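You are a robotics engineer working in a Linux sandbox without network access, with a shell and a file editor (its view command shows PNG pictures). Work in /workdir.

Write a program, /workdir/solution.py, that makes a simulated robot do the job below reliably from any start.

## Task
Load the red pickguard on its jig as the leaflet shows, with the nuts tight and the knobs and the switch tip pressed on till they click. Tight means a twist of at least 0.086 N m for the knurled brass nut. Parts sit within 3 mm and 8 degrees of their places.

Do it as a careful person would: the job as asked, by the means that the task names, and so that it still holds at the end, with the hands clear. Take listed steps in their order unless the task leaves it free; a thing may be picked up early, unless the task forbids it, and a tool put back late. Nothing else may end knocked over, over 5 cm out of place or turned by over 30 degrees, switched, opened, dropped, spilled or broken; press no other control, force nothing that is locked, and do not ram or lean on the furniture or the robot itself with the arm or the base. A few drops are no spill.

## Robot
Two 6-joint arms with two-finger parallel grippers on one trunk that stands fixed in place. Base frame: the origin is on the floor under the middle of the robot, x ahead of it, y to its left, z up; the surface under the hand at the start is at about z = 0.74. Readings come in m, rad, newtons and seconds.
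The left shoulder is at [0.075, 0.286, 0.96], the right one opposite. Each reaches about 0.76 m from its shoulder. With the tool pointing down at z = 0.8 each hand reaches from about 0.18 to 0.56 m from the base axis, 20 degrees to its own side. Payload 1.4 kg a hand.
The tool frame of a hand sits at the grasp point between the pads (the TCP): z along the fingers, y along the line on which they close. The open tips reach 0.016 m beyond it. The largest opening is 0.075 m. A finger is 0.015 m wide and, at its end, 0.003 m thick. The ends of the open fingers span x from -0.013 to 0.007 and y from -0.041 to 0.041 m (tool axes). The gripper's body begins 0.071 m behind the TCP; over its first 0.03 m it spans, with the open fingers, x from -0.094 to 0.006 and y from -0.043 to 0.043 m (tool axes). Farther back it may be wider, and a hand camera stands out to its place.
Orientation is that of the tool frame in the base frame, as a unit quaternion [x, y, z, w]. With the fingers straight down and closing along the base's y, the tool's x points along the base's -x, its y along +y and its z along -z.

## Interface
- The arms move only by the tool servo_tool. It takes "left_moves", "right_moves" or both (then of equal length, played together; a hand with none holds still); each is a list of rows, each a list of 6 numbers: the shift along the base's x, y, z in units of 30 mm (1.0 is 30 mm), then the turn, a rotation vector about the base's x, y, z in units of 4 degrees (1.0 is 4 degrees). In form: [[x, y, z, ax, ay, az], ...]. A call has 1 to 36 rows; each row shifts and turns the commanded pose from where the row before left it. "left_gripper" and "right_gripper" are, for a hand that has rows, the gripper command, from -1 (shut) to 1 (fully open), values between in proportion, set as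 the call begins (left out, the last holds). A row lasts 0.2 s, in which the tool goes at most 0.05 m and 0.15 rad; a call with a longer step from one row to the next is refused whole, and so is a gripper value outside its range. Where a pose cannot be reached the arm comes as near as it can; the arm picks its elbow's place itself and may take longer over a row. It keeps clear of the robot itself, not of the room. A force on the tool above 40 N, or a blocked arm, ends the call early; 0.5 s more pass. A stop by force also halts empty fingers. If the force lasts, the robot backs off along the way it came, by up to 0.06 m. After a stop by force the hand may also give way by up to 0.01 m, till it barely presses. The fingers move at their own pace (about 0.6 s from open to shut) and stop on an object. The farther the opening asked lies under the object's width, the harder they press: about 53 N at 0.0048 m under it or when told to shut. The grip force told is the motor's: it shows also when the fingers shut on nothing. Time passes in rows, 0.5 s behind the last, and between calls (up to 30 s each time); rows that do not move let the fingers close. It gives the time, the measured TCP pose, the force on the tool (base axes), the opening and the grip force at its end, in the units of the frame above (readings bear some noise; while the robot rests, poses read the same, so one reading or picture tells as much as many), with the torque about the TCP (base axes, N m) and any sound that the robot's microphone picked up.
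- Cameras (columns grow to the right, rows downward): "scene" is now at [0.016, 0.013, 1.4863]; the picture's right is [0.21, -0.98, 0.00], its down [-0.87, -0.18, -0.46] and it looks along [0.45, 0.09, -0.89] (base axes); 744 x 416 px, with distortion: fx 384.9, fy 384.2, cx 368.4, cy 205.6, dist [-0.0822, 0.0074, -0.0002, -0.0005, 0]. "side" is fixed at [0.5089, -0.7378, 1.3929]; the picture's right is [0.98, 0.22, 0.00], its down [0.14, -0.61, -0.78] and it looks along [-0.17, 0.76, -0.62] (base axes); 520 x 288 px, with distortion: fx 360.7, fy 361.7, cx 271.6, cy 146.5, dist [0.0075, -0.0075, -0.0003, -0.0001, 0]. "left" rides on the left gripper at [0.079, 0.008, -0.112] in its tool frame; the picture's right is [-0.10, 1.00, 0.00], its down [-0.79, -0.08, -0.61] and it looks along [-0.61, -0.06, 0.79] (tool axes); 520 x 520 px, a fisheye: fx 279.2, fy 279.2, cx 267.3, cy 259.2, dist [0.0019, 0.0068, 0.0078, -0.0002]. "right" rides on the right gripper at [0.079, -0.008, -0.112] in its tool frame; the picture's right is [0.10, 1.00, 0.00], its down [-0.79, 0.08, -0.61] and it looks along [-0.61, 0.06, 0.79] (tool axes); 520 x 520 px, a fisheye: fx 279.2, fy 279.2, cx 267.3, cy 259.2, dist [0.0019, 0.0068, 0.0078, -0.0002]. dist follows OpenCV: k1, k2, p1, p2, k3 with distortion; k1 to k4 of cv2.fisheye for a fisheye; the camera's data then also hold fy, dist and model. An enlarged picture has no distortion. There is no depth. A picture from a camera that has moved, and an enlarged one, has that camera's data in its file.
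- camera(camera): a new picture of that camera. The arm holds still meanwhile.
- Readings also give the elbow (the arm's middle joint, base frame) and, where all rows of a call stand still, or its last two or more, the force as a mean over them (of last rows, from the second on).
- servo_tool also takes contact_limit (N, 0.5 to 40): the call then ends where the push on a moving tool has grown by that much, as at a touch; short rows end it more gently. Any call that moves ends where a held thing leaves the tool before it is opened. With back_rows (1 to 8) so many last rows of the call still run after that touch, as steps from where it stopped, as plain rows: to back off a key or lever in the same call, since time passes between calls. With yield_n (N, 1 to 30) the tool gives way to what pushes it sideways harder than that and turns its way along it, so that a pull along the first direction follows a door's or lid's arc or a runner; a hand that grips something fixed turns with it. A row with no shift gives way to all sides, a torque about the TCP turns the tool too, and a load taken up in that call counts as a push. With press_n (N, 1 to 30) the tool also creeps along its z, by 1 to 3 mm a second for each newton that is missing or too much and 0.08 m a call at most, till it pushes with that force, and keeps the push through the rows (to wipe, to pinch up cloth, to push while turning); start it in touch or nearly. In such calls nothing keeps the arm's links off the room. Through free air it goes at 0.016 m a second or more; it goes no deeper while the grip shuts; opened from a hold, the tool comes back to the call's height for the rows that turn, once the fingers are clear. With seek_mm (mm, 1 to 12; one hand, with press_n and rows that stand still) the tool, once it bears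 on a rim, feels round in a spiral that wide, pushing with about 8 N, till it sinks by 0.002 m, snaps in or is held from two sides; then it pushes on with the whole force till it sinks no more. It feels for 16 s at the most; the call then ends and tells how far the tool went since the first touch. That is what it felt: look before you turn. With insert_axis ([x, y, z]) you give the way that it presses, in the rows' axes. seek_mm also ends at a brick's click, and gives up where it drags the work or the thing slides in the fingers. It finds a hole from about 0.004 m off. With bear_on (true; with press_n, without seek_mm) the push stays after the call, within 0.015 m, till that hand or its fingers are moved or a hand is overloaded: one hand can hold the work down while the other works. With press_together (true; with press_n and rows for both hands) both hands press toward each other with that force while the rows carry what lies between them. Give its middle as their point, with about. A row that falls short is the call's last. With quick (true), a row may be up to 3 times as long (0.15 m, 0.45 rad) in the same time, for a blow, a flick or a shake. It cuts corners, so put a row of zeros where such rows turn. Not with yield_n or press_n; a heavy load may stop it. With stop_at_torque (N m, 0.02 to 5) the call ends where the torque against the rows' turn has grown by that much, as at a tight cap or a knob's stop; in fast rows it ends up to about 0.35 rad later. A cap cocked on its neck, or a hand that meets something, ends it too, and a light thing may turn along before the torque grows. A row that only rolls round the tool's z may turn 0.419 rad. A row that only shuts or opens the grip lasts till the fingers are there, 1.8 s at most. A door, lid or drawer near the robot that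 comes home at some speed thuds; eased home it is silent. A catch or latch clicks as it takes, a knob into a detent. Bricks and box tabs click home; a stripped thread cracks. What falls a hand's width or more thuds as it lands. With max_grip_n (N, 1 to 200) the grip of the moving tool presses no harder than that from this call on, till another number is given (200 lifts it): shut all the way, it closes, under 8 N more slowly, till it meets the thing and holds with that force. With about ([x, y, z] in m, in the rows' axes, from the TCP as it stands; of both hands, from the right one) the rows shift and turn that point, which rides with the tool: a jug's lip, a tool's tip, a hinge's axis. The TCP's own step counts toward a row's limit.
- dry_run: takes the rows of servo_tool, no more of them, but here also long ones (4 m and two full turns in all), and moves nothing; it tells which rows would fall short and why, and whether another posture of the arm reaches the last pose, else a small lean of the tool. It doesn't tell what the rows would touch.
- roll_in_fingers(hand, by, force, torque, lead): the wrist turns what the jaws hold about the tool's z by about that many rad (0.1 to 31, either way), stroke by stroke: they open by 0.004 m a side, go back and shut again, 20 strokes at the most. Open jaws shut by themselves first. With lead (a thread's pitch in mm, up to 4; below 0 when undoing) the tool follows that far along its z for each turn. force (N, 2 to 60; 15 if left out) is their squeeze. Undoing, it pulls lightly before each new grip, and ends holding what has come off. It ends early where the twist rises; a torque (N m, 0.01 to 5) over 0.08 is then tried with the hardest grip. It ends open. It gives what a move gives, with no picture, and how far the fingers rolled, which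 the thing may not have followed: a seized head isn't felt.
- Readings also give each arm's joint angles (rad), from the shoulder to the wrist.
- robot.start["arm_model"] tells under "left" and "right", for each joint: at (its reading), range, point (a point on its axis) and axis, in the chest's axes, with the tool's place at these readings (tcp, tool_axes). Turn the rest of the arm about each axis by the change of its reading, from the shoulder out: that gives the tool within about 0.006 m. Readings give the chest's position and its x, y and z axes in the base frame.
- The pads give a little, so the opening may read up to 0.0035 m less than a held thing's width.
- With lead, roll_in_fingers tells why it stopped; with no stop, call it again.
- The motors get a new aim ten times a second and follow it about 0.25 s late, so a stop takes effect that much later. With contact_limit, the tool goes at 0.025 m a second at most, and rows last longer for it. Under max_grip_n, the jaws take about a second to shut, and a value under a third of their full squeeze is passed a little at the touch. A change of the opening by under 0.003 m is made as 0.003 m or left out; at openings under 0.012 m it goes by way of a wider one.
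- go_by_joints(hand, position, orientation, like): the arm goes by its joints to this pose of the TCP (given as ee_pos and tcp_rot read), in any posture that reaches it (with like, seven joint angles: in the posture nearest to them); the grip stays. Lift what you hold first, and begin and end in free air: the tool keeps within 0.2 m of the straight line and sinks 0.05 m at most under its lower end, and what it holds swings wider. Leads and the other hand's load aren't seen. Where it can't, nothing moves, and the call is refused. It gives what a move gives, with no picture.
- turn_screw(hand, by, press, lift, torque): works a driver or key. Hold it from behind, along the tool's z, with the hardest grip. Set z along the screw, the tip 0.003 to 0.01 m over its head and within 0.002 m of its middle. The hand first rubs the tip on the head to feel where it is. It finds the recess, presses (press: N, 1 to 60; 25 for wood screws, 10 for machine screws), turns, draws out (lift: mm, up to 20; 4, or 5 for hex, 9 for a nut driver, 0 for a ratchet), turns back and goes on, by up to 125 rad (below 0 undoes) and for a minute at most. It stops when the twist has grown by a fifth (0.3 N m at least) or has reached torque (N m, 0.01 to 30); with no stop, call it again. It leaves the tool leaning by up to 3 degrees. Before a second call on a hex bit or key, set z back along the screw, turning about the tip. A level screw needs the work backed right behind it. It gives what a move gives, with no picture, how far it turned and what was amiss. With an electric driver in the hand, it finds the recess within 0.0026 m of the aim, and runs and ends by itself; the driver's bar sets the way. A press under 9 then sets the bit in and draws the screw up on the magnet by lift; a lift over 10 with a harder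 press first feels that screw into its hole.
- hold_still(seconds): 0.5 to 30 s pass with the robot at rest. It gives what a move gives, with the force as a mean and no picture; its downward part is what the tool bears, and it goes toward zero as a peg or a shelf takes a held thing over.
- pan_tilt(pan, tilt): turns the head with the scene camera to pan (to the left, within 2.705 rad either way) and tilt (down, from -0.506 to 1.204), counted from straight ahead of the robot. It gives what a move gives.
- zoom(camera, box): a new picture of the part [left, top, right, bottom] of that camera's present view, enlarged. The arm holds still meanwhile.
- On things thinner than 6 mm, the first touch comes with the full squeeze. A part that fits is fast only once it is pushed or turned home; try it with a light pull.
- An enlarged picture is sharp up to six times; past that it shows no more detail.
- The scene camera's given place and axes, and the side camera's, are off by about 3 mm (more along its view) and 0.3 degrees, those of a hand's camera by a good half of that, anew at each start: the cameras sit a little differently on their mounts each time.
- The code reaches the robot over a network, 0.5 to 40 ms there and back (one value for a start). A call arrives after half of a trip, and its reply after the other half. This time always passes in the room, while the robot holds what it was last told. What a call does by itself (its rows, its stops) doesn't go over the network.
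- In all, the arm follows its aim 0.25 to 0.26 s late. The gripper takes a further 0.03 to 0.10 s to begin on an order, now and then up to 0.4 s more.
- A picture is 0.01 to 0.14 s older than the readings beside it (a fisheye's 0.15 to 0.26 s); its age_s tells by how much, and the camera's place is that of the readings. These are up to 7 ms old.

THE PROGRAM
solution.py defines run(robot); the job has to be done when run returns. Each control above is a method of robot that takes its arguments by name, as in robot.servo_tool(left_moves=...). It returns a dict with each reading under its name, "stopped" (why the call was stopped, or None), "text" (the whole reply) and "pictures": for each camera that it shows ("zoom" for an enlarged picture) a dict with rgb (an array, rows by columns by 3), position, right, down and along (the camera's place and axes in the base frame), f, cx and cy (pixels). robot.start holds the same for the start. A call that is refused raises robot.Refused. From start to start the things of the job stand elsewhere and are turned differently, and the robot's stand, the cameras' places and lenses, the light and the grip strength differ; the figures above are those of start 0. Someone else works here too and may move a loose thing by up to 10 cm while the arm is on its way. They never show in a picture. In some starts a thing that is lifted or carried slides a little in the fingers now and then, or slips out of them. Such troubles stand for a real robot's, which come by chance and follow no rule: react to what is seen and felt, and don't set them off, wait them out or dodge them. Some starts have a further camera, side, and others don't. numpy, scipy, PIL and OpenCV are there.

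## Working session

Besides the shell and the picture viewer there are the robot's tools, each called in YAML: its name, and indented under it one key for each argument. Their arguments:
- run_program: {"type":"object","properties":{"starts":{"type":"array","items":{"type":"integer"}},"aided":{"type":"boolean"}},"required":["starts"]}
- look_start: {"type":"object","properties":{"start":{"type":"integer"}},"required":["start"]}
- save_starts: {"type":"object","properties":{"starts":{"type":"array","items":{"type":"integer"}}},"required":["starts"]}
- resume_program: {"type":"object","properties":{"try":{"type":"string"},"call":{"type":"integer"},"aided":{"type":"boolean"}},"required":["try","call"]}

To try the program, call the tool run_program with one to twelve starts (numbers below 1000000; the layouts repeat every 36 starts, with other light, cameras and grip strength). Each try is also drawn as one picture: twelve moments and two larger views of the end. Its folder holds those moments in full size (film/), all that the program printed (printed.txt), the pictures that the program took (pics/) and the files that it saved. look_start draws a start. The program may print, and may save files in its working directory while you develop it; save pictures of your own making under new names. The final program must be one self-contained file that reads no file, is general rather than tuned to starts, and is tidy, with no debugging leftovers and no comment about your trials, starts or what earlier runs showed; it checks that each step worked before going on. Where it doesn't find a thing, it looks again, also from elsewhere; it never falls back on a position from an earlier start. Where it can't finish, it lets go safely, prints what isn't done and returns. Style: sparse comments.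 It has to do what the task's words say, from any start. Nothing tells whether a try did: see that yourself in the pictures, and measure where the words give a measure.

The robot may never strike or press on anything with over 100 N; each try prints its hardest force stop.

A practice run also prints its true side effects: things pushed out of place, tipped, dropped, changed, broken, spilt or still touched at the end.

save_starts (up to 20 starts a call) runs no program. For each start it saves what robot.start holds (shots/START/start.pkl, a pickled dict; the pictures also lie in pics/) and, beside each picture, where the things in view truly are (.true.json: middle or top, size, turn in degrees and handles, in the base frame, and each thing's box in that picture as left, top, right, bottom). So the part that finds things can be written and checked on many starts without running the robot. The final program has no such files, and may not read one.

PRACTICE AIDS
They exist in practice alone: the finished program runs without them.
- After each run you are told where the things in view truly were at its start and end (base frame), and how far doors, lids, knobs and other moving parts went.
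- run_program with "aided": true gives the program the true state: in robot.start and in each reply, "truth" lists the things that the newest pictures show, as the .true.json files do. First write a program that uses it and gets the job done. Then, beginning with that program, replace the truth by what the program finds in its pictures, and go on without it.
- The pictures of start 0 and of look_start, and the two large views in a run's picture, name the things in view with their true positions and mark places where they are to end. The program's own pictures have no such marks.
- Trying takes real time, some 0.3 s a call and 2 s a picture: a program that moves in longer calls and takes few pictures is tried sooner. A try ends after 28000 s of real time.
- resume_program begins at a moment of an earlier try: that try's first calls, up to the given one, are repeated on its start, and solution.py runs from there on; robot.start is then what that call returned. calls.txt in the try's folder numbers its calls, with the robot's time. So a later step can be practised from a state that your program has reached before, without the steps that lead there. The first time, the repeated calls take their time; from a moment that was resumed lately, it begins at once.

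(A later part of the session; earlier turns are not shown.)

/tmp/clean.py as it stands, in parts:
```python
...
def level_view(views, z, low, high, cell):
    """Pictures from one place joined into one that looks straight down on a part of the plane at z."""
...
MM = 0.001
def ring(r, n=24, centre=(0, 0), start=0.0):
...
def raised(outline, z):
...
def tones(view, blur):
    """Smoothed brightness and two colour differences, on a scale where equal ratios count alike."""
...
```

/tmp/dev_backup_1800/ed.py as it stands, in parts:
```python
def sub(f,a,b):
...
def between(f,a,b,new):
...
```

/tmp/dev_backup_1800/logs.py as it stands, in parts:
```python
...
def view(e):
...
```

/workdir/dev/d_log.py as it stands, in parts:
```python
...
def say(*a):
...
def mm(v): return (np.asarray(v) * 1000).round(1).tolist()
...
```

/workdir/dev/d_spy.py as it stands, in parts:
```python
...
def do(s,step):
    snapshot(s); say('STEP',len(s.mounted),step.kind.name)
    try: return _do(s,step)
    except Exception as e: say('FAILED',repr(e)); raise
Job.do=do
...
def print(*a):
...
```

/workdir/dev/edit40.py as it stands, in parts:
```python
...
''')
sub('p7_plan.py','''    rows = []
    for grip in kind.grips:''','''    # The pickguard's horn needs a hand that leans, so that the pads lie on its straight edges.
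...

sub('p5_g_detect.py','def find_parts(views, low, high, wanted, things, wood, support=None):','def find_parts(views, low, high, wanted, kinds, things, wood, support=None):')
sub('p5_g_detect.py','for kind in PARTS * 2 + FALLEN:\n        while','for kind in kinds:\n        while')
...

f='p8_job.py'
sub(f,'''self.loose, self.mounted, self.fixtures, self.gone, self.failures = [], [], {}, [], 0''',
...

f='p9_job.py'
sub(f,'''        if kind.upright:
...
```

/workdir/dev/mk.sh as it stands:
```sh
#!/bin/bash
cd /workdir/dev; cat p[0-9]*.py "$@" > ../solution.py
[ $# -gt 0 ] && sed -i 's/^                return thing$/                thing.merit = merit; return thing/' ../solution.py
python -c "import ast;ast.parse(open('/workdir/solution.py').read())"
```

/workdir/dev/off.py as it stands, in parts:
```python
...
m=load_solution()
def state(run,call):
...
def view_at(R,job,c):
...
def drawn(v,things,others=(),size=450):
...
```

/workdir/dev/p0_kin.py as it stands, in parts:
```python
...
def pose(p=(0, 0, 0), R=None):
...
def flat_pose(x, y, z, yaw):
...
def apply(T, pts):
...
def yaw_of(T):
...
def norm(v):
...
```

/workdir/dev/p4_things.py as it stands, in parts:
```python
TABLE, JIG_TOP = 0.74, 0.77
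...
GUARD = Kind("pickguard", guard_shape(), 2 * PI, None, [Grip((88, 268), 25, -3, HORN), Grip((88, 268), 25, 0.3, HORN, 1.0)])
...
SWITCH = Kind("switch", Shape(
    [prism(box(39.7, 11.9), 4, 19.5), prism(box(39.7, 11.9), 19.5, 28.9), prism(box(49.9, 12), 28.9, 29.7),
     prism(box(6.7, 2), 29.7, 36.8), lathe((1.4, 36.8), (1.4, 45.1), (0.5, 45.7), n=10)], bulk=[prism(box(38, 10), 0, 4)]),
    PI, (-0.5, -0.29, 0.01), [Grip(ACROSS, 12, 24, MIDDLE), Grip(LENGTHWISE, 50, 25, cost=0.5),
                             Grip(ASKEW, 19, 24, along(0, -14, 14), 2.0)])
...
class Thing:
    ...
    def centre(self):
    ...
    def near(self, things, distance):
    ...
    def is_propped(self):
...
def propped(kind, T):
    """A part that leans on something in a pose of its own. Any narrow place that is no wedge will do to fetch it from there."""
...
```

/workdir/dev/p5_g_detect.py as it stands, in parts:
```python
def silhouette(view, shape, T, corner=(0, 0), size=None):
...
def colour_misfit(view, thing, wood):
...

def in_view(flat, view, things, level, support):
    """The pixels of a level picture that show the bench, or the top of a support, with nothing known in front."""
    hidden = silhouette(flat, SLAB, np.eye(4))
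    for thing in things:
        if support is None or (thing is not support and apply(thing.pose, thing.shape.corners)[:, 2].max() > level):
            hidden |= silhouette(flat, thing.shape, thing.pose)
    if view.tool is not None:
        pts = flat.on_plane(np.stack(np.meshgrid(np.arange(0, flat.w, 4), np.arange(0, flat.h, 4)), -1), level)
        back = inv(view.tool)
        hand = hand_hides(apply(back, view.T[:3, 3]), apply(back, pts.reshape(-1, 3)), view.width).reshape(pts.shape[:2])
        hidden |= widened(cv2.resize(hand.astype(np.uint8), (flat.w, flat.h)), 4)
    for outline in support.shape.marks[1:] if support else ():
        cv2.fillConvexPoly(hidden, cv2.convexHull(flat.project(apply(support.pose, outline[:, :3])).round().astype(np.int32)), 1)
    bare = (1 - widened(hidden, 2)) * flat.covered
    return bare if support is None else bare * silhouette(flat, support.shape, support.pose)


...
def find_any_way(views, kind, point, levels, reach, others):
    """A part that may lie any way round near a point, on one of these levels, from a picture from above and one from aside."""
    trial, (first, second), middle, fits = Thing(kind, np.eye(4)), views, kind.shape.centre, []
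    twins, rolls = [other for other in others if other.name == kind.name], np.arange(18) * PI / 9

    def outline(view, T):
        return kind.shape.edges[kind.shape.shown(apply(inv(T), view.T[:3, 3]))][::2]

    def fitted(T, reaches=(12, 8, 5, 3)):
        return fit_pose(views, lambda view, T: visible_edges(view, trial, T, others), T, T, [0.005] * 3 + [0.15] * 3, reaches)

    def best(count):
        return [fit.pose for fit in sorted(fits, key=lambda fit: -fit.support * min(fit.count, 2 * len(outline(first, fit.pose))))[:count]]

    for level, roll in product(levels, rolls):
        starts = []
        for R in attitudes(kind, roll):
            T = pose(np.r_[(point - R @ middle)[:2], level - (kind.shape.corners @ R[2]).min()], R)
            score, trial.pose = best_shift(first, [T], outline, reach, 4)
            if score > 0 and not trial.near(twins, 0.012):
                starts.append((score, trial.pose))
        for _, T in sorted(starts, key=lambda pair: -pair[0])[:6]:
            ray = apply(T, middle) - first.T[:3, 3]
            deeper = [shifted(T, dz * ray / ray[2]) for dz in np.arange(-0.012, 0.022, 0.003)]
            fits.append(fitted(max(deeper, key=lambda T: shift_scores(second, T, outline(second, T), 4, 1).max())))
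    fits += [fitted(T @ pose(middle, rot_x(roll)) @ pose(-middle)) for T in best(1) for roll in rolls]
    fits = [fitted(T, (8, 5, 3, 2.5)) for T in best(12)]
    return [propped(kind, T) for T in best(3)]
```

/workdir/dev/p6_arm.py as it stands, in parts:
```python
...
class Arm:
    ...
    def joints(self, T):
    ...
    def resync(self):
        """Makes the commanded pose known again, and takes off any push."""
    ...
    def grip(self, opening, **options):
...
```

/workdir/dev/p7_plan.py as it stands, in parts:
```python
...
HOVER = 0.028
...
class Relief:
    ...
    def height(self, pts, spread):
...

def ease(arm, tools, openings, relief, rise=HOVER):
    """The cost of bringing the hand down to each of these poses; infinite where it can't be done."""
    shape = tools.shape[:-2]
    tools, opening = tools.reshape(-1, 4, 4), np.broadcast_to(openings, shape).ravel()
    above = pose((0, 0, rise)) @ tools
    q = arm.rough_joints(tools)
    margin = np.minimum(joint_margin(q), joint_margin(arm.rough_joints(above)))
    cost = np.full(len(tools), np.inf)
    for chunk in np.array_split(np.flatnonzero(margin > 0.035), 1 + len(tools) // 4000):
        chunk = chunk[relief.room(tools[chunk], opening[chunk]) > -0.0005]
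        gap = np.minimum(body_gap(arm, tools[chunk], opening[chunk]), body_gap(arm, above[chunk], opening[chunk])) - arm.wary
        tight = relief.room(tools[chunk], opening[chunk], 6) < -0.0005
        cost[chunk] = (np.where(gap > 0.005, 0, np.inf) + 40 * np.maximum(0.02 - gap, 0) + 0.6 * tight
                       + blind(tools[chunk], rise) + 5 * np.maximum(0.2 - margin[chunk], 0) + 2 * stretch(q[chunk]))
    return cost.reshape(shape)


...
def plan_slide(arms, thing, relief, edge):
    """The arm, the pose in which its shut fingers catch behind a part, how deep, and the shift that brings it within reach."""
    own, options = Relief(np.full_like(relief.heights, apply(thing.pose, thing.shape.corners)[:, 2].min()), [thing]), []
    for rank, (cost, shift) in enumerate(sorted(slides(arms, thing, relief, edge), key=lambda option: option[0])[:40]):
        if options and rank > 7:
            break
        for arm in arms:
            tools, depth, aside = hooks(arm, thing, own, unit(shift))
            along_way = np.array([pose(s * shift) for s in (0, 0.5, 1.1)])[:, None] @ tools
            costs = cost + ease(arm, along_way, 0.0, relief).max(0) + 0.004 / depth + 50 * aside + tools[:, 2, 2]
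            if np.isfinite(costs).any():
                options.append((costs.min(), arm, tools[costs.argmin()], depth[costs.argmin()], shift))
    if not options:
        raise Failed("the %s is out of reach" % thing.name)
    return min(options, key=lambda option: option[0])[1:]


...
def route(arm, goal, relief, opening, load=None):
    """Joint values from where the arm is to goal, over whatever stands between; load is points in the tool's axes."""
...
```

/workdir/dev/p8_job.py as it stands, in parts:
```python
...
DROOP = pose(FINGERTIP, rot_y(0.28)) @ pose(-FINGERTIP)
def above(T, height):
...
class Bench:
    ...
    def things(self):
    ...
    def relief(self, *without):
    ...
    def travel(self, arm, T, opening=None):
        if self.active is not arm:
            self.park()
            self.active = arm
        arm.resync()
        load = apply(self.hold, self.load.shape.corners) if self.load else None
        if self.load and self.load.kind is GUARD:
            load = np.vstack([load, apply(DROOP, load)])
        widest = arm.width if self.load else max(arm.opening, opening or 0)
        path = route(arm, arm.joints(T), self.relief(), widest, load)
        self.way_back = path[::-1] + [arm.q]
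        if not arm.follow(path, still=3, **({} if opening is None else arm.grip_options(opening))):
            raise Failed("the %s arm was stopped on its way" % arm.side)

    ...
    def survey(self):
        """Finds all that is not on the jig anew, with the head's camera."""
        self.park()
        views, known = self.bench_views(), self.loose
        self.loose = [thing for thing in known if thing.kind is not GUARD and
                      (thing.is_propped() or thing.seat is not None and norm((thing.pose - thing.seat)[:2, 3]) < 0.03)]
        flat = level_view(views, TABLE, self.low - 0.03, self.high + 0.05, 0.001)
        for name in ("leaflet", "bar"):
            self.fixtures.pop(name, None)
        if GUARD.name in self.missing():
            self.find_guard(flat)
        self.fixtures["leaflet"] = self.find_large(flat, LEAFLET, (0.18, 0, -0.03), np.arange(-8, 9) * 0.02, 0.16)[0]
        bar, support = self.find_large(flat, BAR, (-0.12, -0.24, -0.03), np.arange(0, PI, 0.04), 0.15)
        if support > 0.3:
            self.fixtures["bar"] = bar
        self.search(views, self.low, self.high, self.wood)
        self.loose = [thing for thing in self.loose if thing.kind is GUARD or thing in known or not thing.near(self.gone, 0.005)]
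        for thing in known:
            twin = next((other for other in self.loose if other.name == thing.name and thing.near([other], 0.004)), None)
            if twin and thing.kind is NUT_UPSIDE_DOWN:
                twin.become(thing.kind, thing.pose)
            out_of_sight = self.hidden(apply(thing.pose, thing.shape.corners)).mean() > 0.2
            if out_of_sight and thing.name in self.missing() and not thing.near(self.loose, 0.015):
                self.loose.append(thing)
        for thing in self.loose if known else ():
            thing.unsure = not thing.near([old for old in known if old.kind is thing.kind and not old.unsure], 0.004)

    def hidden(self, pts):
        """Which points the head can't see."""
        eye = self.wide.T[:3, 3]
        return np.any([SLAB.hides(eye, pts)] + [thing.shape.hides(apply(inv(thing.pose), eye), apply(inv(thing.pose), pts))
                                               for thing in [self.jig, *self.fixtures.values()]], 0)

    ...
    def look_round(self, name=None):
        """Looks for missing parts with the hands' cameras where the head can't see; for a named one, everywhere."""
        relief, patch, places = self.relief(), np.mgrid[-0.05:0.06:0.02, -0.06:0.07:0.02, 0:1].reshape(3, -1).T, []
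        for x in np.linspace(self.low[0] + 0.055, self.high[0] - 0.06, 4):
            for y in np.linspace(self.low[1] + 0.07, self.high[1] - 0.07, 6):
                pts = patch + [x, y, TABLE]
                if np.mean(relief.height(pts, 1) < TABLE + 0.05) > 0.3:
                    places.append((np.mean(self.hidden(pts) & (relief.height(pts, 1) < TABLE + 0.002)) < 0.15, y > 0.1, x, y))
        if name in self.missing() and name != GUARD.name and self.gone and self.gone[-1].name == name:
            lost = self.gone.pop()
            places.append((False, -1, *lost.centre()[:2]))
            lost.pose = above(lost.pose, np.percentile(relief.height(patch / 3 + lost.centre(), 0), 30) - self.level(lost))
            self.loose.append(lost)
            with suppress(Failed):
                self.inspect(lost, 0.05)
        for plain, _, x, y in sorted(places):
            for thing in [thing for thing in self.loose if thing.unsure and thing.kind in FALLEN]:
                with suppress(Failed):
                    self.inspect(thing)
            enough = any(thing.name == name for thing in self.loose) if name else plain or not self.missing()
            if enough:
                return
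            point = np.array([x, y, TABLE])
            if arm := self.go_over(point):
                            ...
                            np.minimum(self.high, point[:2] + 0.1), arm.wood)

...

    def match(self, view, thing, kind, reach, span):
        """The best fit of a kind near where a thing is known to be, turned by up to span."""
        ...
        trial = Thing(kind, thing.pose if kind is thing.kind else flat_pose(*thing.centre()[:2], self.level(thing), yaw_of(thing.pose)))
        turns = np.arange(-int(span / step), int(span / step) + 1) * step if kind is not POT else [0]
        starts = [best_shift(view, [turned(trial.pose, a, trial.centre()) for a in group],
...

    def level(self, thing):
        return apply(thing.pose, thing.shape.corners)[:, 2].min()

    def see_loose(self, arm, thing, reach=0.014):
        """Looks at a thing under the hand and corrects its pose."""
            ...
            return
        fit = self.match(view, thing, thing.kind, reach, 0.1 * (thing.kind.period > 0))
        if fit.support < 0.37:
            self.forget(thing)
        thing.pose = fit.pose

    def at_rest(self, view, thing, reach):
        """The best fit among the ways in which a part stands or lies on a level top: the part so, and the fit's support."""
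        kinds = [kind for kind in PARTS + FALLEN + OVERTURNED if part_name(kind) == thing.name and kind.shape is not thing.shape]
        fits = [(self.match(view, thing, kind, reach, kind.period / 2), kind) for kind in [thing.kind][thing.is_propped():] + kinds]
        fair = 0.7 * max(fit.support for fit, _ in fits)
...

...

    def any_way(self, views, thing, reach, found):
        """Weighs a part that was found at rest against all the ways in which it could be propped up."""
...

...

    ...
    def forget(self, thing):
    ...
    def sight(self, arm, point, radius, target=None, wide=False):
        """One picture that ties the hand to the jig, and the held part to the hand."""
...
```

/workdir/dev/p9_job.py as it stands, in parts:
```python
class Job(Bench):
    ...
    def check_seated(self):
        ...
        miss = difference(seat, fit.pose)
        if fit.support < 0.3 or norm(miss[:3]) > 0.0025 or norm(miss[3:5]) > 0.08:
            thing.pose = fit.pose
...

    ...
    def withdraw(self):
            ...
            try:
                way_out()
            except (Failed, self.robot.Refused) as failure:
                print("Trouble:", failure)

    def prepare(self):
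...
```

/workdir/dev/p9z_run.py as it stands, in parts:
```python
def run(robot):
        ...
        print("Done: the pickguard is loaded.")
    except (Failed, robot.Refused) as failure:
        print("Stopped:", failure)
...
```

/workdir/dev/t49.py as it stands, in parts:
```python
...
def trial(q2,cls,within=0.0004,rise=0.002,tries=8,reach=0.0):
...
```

```bash
cd /workdir/dev; cat > e45.py <<'E'
from ed import *
sub('p7_plan.py','''def ease(arm, tools, openings, relief, rise=HOVER):''','''def ease(arm, tools, openings, relief, rise=HOVER, least_bend=0.62):''')
sub('p7_plan.py','np.flatnonzero(margin > 0.035)','np.flatnonzero((margin > 0.035) & (q[:, 2] > least_bend))')
sub('p7_plan.py','ease(arm, along_way, 0.0, relief).max(0)','ease(arm, along_way, 0.0, relief, least_bend=0).max(0)')
between('p8_job.py','        arm.resync()\n        load = apply(','        self.way_back = path[::-1]','''        arm.resync()
        if opening is not None and opening < arm.opening:
            arm.grip(opening)
        load = apply(self.hold, self.load.shape.corners) if self.load else None
        if self.load and self.load.kind is GUARD:
            load = np.vstack([load, apply(DROOP, load)])
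        path = route(arm, arm.joints(T), self.relief(), arm.width if opening is None else opening, load)
''')
between('p8_job.py','        self.loose = [thing for thing in known if thing.kind is not GUARD and\n','        flat = level_view(views, TABLE, self.low - 0.03','''        self.loose = [thing for thing in known if thing.kind is not GUARD and self.beyond_survey(thing)]
''')
between('p8_job.py','            out_of_sight = self.hidden(','        for thing in self.loose if known else ():','')
sub('p8_job.py','''    def hidden(self, pts):''','''    def beyond_survey(self, thing):
        """Whether the head would miss a known thing: one that has fallen over, lies at its seat or is out of its sight."""
        fallen = thing.kind.rest is not None and not thing.unsure
        at_seat = thing.seat is not None and norm((thing.pose - thing.seat)[:2, 3]) < 0.03
        return fallen or at_seat or self.hidden(apply(thing.pose, thing.shape.corners)).mean() > 0.2

    def hidden(self, pts):''')
sub('p8_job.py',"lost.pose = above(lost.pose, np.percentile(relief.height(patch / 3 + lost.centre(), 0), 30) - self.level(lost))","lost.pose = self.grounded(lost)")
between('p8_job.py','    def match(self, view, thing, kind, reach, span):','        turns = np.arange(-int(span','''    def match(self, view, thing, trial, reach, span):
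        """The best fit of a guess at how a thing lies, shifted by up to reach and turned by up to span."""
        kind, others = trial.kind, [other for other in self.things() if other is not thing]
        step = min(0.003 / kind.shape.radius, 0.26)
''')
between('p8_job.py','    def level(self, thing):','    def see_loose','''    def grounded(self, thing):
        """The level pose in which a thing would rest on what is under it."""
        level = np.percentile(self.relief(thing).height(thing.centre() + raised(ring(0.6 * thing.shape.radius, 16), 0), 0), 40)
        return flat_pose(*thing.pose[:2, 3], level, yaw_of(thing.pose))

''')
sub('p8_job.py','self.match(view, thing, thing.kind, reach, 0.1','self.match(view, thing, copy(thing), reach, 0.1')
between('p8_job.py','        fits = [(self.match(view, thing, kind, reach, kind.period / 2), kind)','    def any_way','''        start, rivals = self.grounded(thing), []
        for kind in [thing.kind][thing.is_propped():] + kinds:
            fit = self.match(view, thing, Thing(kind, start), reach, kind.period / 2)
            found = Thing(kind, fit.pose)
            rivals.append((found, fit.support * self.likely(view, found, thing), fit.count))
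        fair = 0.7 * max(support for _, support, _ in rivals)
        return max(rivals, key=lambda rival: (rival[1] - fair) * rival[2])[:2]

    def likely(self, view, found, thing):
        twins = [other for other in self.things() if other is not thing and other.name == thing.name]
        return colour_misfit(view, found, view.arm.wood) < 16 and not found.near(twins, 0.008) and not green_beside(view, found)

''')
sub('p5_g_detect.py','''def in_view(flat''','''def green_beside(view, thing):
    """Whether the green of the switch shows outside the outline that it is thought to have."""
    if thing.name != SWITCH.name:
        return False
    pixel = norm(thing.centre() - view.T[:3, 3]) / view.f[0]
    gap = cv2.distanceTransform(1 - silhouette(view, thing.shape, thing.pose), cv2.DIST_L2, 3) * pixel
    green = tones(view, 0.7)[..., 2] - view.arm.wood[2] < -0.15
    return np.sum(green & (gap > 0.002) & (gap < 0.025)) * pixel ** 2 > 40 * MM ** 2


def in_view(flat''')
sub('p5_g_detect.py',"    return [propped(kind, T) for T in best(3)]","    return [thing for thing in (propped(kind, T) for T in best(3)) if thing.kind.grips]")
sub('p9_job.py',"        if fit.support < 0.3 or norm(miss[:3]) > 0.0025 or norm(miss[3:5]) > 0.08:","        if fit.support < 0.3 or norm(miss[:3]) > 0.0025 or norm(miss[3:5]) > 0.08 or green_beside(view, thing):")
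sub('p9_job.py',"""        if fit.support < 0.37:
            self.forget(thing)
        thing.pose, miss""","""        if fit.support < 0.37 or green_beside(view, Thing(thing.kind, fit.pose)):
            self.forget(thing)
        thing.pose, miss""")
sub('p9_job.py',"""            except (Failed, self.robot.Refused) as failure:
                print("Trouble:", failure)
                self.failures += 1""","""            except (Failed, self.robot.Refused, ValueError) as failure:
                print("Trouble:", failure)
                self.failures += 1""")
E
python e45.py; ./mk.sh d_log.py d_spy.py d_main.py; grep -n "self.level\|\.level(" p*.py
cat > t79.py <<'E'
from off import *
ims=[]
for run,c,at,yaw,z in (('041_start150',519,(255,38),0,740),('041_start150',558,(329,-259),0,740),('041_start147',609,(504,-32),0.6,770),('041_start122',589,(389,70),1.4,770),('041_start149',554,(378,117),0.7,770)):
    R,job=state(run,c); v=view_at(R,job,c)
    if run.endswith('149'): at=job.jig.pose[:2,3]*1000+[5,-68]
    job.loose=[t for t in job.loose if t.name!='switch']; t=m.Thing(m.SWITCH,m.flat_pose(at[0]/1000,at[1]/1000,z/1000,yaw)); job.loose.append(t)
    f,s=job.at_rest(v,t,0.014); g=m.tones(v,0.7)[...,2]-v.arm.wood[2]
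    ins=m.silhouette(v,f.shape,f.pose)>0
    print(run,c,f.kind.name,m.mm(f.pose[:3,3]),round(s,2),'green p1,p5',np.percentile(g,[1,5,30]).round(2).tolist(),(m.tones(v,0.7)[ins].mean(0)-v.arm.wood).round(2).tolist(),m.colour_misfit(v,f,v.arm.wood))
    ims.append(drawn(v,[f],size=380))
cv2.imwrite('/workdir/pics/a.png',np.hstack(ims))
E
python t79.py
```

```text
041_start150 519 lying switch [255.9, 39.1, 740.6] 0.48 green p1,p5 [-0.19, 0.0, 0.02] [-0.27000001072883606, -0.3400000035762787, -0.05000000074505806] 1.1345719516266244
041_start150 558 lying switch [327.0, -262.1, 739.0] 0.56 green p1,p5 [-0.2, 0.01, 0.04] [-0.11999999731779099, -0.3400000035762787, -0.05999999865889549] 1.8639493517388677
041_start147 609 lying switch [503.8, -33.0, 769.5] 0.5 green p1,p5 [-0.22, -0.02, -0.0] [-0.3199999928474426, -0.3199999928474426, -0.07000000029802322] 1.7789745172757736
041_start122 589 switch [387.0, 59.9, 769.9] 0.33 green p1,p5 [-0.01, -0.0, 0.01] [-0.07999999821186066, -0.17000000178813934, 0.009999999776482582] 1.794206666382225
041_start149 554 lying switch [389.3, 118.4, 770.0] 0.4 green p1,p5 [-0.28, -0.01, -0.0] [-0.6100000143051147, -0.23000000417232513, -0.10000000149011612] 3.1609225003486117
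```

View /workdir/pics/a.png

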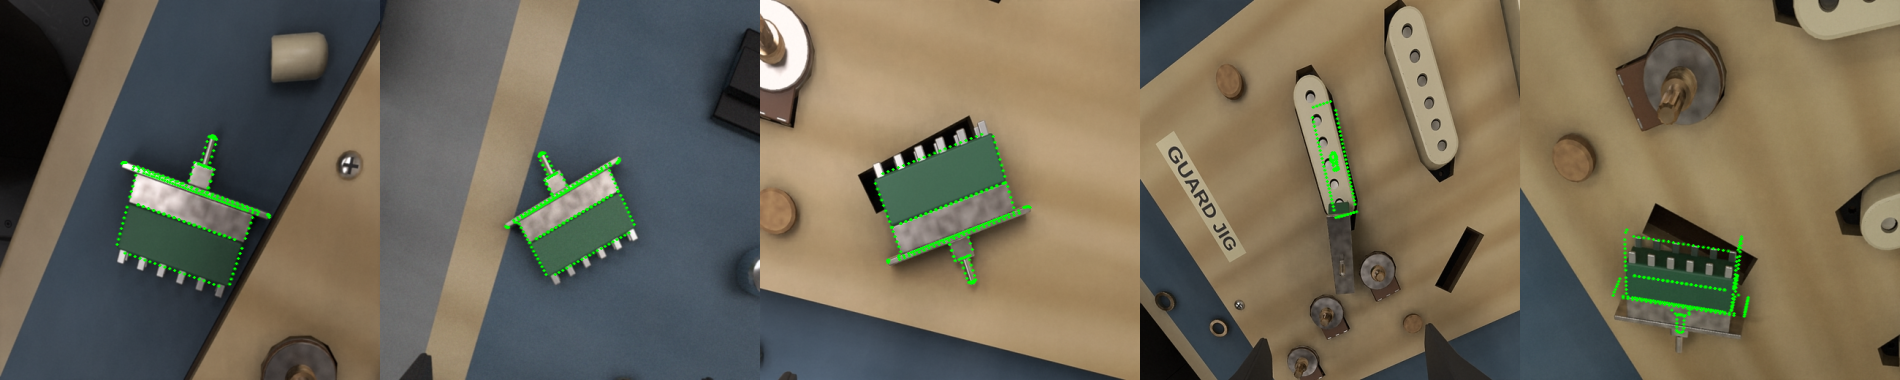

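```bash
cd /workdir/dev; cat > e46.py <<'E'
from ed import *
sub('p9z_run.py','except (Failed, robot.Refused) as failure:','except Exception as failure:')
sub('p9_job.py','''                way_out()
            except (Failed, self.robot.Refused) as failure:''','''                way_out()
            except Exception as failure:''')
sub('d_spy.py','''    except Exception as e: say('FAILED',repr(e)); raise''','''    except Exception as e: say('FAILED',repr(e),'' if isinstance(e,Failed) else traceback.format_exc()[-900:]); raise''')
E
python e46.py; ./mk.sh d_log.py d_spy.py d_main.py; cat > t80.py <<'E'
from off import *
import glob
out=[]
for f in sorted(glob.glob('../runs/039_*/trace.txt')+glob.glob('../runs/041_*/trace.txt')):
    for l in open(f):
        if 'SEATED switch [' in l:
            run,c=f.split('/')[2],int(l.split()[0]); R,job=state(run,c-1); v=view_at(R,job,c)
            t=m.Thing(m.SWITCH,job.jig.pose@m.flat_pose(.014,-.058,-.024,np.radians(40))); out.append((run[-3:],bool(m.green_beside(v,t))))
print(out)
E
python t80.py; (timeout 500 python -u smoke.py 0 2>&1 | tail -5)
```

```text
[('110', False), ('119', False), ('t73', False), ('t75', False), ('t77', False), ('t80', False), ('t81', False), ('t85', False), ('t86', False), ('t88', False), ('109', False), ('125', False), ('144', False), ('146', False), ('148', False), ('149', True), ('151', False), ('152', False)]
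                                                                                 ~~~~~~~~~~~~^^^^^^^^^^^^^
  File "/workdir/solution.py", line 831, in green_beside
    green = tones(view, 0.7)[..., 2] - view.arm.wood[2] < -0.15
                                       ^^^^^^^^
AttributeError: 'View' object has no attribute 'arm'
```

```bash
cd /workdir/dev; cat smoke.py | cut -c1-200 | head -50
```

```text
# ideal kinematic robot, vision switched off: checks the code paths and the planner on true layouts
from fake import *
import time,os
from t2 import truth
from scipy.spatial.transform import Rotation
m=load_solution()
class R:
    fake=True
    class Refused(Exception): pass
    def __init__(s,st):
        s.start=pickle.load(open(f'../shots/{st}/start.pkl','rb')); s.t=0; s.w={k:0.075 for k in m.SIDES}; s.tw=0; s.turn=0
        s.T={k:m.pose(s.start[k+'_ee_pos'],Rotation.from_quat(s.start[k+'_tcp_rot']).as_matrix()) for k in m.SIDES}
    def reply(s):
        r=dict(time=s.t,stopped=None,text='',pictures={},heard='snap')
        for k in m.SIDES:
            q=m.ik(k,s.T[k]); assert np.isfinite(q).all()
            j=q*([-1,1,1,1,1,1] if k=='left' else [1,1,1,1,-1,-1])+[0,0,0,0,np.pi/2,0]
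            r.update({k+'_joint angles':np.insert(j,2,0),k+'_ee_pos':s.T[k][:3,3].copy(),k+'_tcp_rot':Rotation.from_matrix(s.T[k][:3,:3]).as_quat(),k+'_width':s.w[k],k+'_moment':[0,0,max(0,s.turn-36)*
        return r
    def go_by_joints(s,hand,position,orientation): s.t+=0.7; s.T[hand]=m.pose(position,Rotation.from_quat(orientation).as_matrix()); return s.reply()
    def servo_tool(s,**kw):
        for k in m.SIDES:
            if k+'_gripper' in kw: s.w[k]=(kw[k+'_gripper']+1)*0.0375 or s.width; s.t+=0.5
            for row in kw.get(k+'_moves',[]):
                assert m.norm(row[:3])*.03<=.05 and m.norm(row[3:])*np.radians(4)<=.15
                s.T[k]=m.pose(s.T[k][:3,3]+np.array(row[:3])*.03,m.rot(np.radians(4)*np.array(row[3:]))@s.T[k][:3,:3]); s.t+=0.2
                if s.w[k]==0.015 and s.screw: s.turn-=row[5]*np.radians(4)
        s.t+=0.5; return s.reply()
K={'coil':m.COIL,'cover':m.COVER,'potentiometer':m.POT,'switch':m.SWITCH,'nut':m.NUT,'knob':m.KNOB,'pickguard':m.GUARD}
def layout(job,st):
    TR=truth(st); g=[t for t in TR if 'guard' in t['name']][0]
    job.jig=m.Thing(m.JIG,m.flat_pose(g['centre'][0],g['centre'][1]-0.24,m.JIG_TOP,0)); job.mounted=[job.jig]
    if os.path.exists(f'lay/{st}.pkl'): D=pickle.load(open(f'lay/{st}.pkl','rb')); job.jig.pose=D['J']
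    KN={k.name:k for k in m.KINDS}; job.scene_error=np.eye(4); J=job.jig.pose; job.lay_out(J)
    for t in TR:
        k=K.get(t['name'].split()[-1])
        if k is None: continue
        T=m.flat_pose(*t['centre'][:2],t['foot_top_z'][0],np.radians(t['yaw']+(90 if k is m.GUARD else 0)))
        if k is m.POT: T=T@m.pose((-0.003,0,0))
        job.loose.append(m.Thing(k,T))
        if k is m.GUARD: job.fixtures['stand']=m.Thing(m.STAND,T)
    job.fixtures['leaflet']=m.Thing(m.LEAFLET,J@m.pose((0.16,0,-0.03))); job.fixtures['bar']=m.Thing(m.BAR,J@m.flat_pose(-0.17,-0.235,-0.03,np.pi/2))
    rng=np.random.default_rng(st)
    if os.path.exists(f'lay/{st}.pkl'):
        job.loose=[m.Thing(KN[n],T) for n,T in D['loose']]; job.fixtures={n:m.Thing(KN[n],T) for n,T in D['fix'].items()}
    for name in job.missing():
        k=m.LYING_TIP if 'tip' in name else [k for k in m.PARTS if k.name==name][0]; rel=job.relief()
        while 1:
            p=np.r_[rng.uniform(J[:2,3]+[-0.2,-0.37],J[:2,3]+[0.15,-0.13]),m.TABLE]
            if rel.height(p[None],22)[0]<0.742 and p[0]>0.2: break
```

```bash
cd /workdir/dev; sed -i 's/^m=load_solution()$/m=load_solution(); m.green_beside=lambda *a:False/' smoke.py; (timeout 560 python -u smoke.py 9 > /tmp/s9.txt 2>&1 &  timeout 560 python -u smoke.py 8 > /tmp/s8.txt 2>&1; wait); tail -n 22 /tmp/s9.txt /tmp/s8.txt | cut -c1-170
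```

```text
==> /tmp/s9.txt <==

== 9
coiR50 coiR32 coiR22 covR42! covR50 covR50>! (i)covR22 potR-0 potR-0 potR-0 swiR42 picL22 nutR-0 nutR-0 nutR-22 knoR-0 knoR-0 knoR32 (i)lyiR50>! (i)lyiR-30 (i)swiR22 
sim 1424 cpu 49 calls 782

==> /tmp/s8.txt <==

== 8
coiL32 coiR32> coiL-0 coiR42>!! (i)coiL-0 covL-22 covR-12> covL-0 covR22 potL-0 potR-0 potR-0 swiL-0 picL22 nutL-0 nutR-0 nutR-0 knoR-12 knoR-0 knoR-0 (i)lyiL-0> lyiL-30 
sim 1609 cpu 58 calls 817
```

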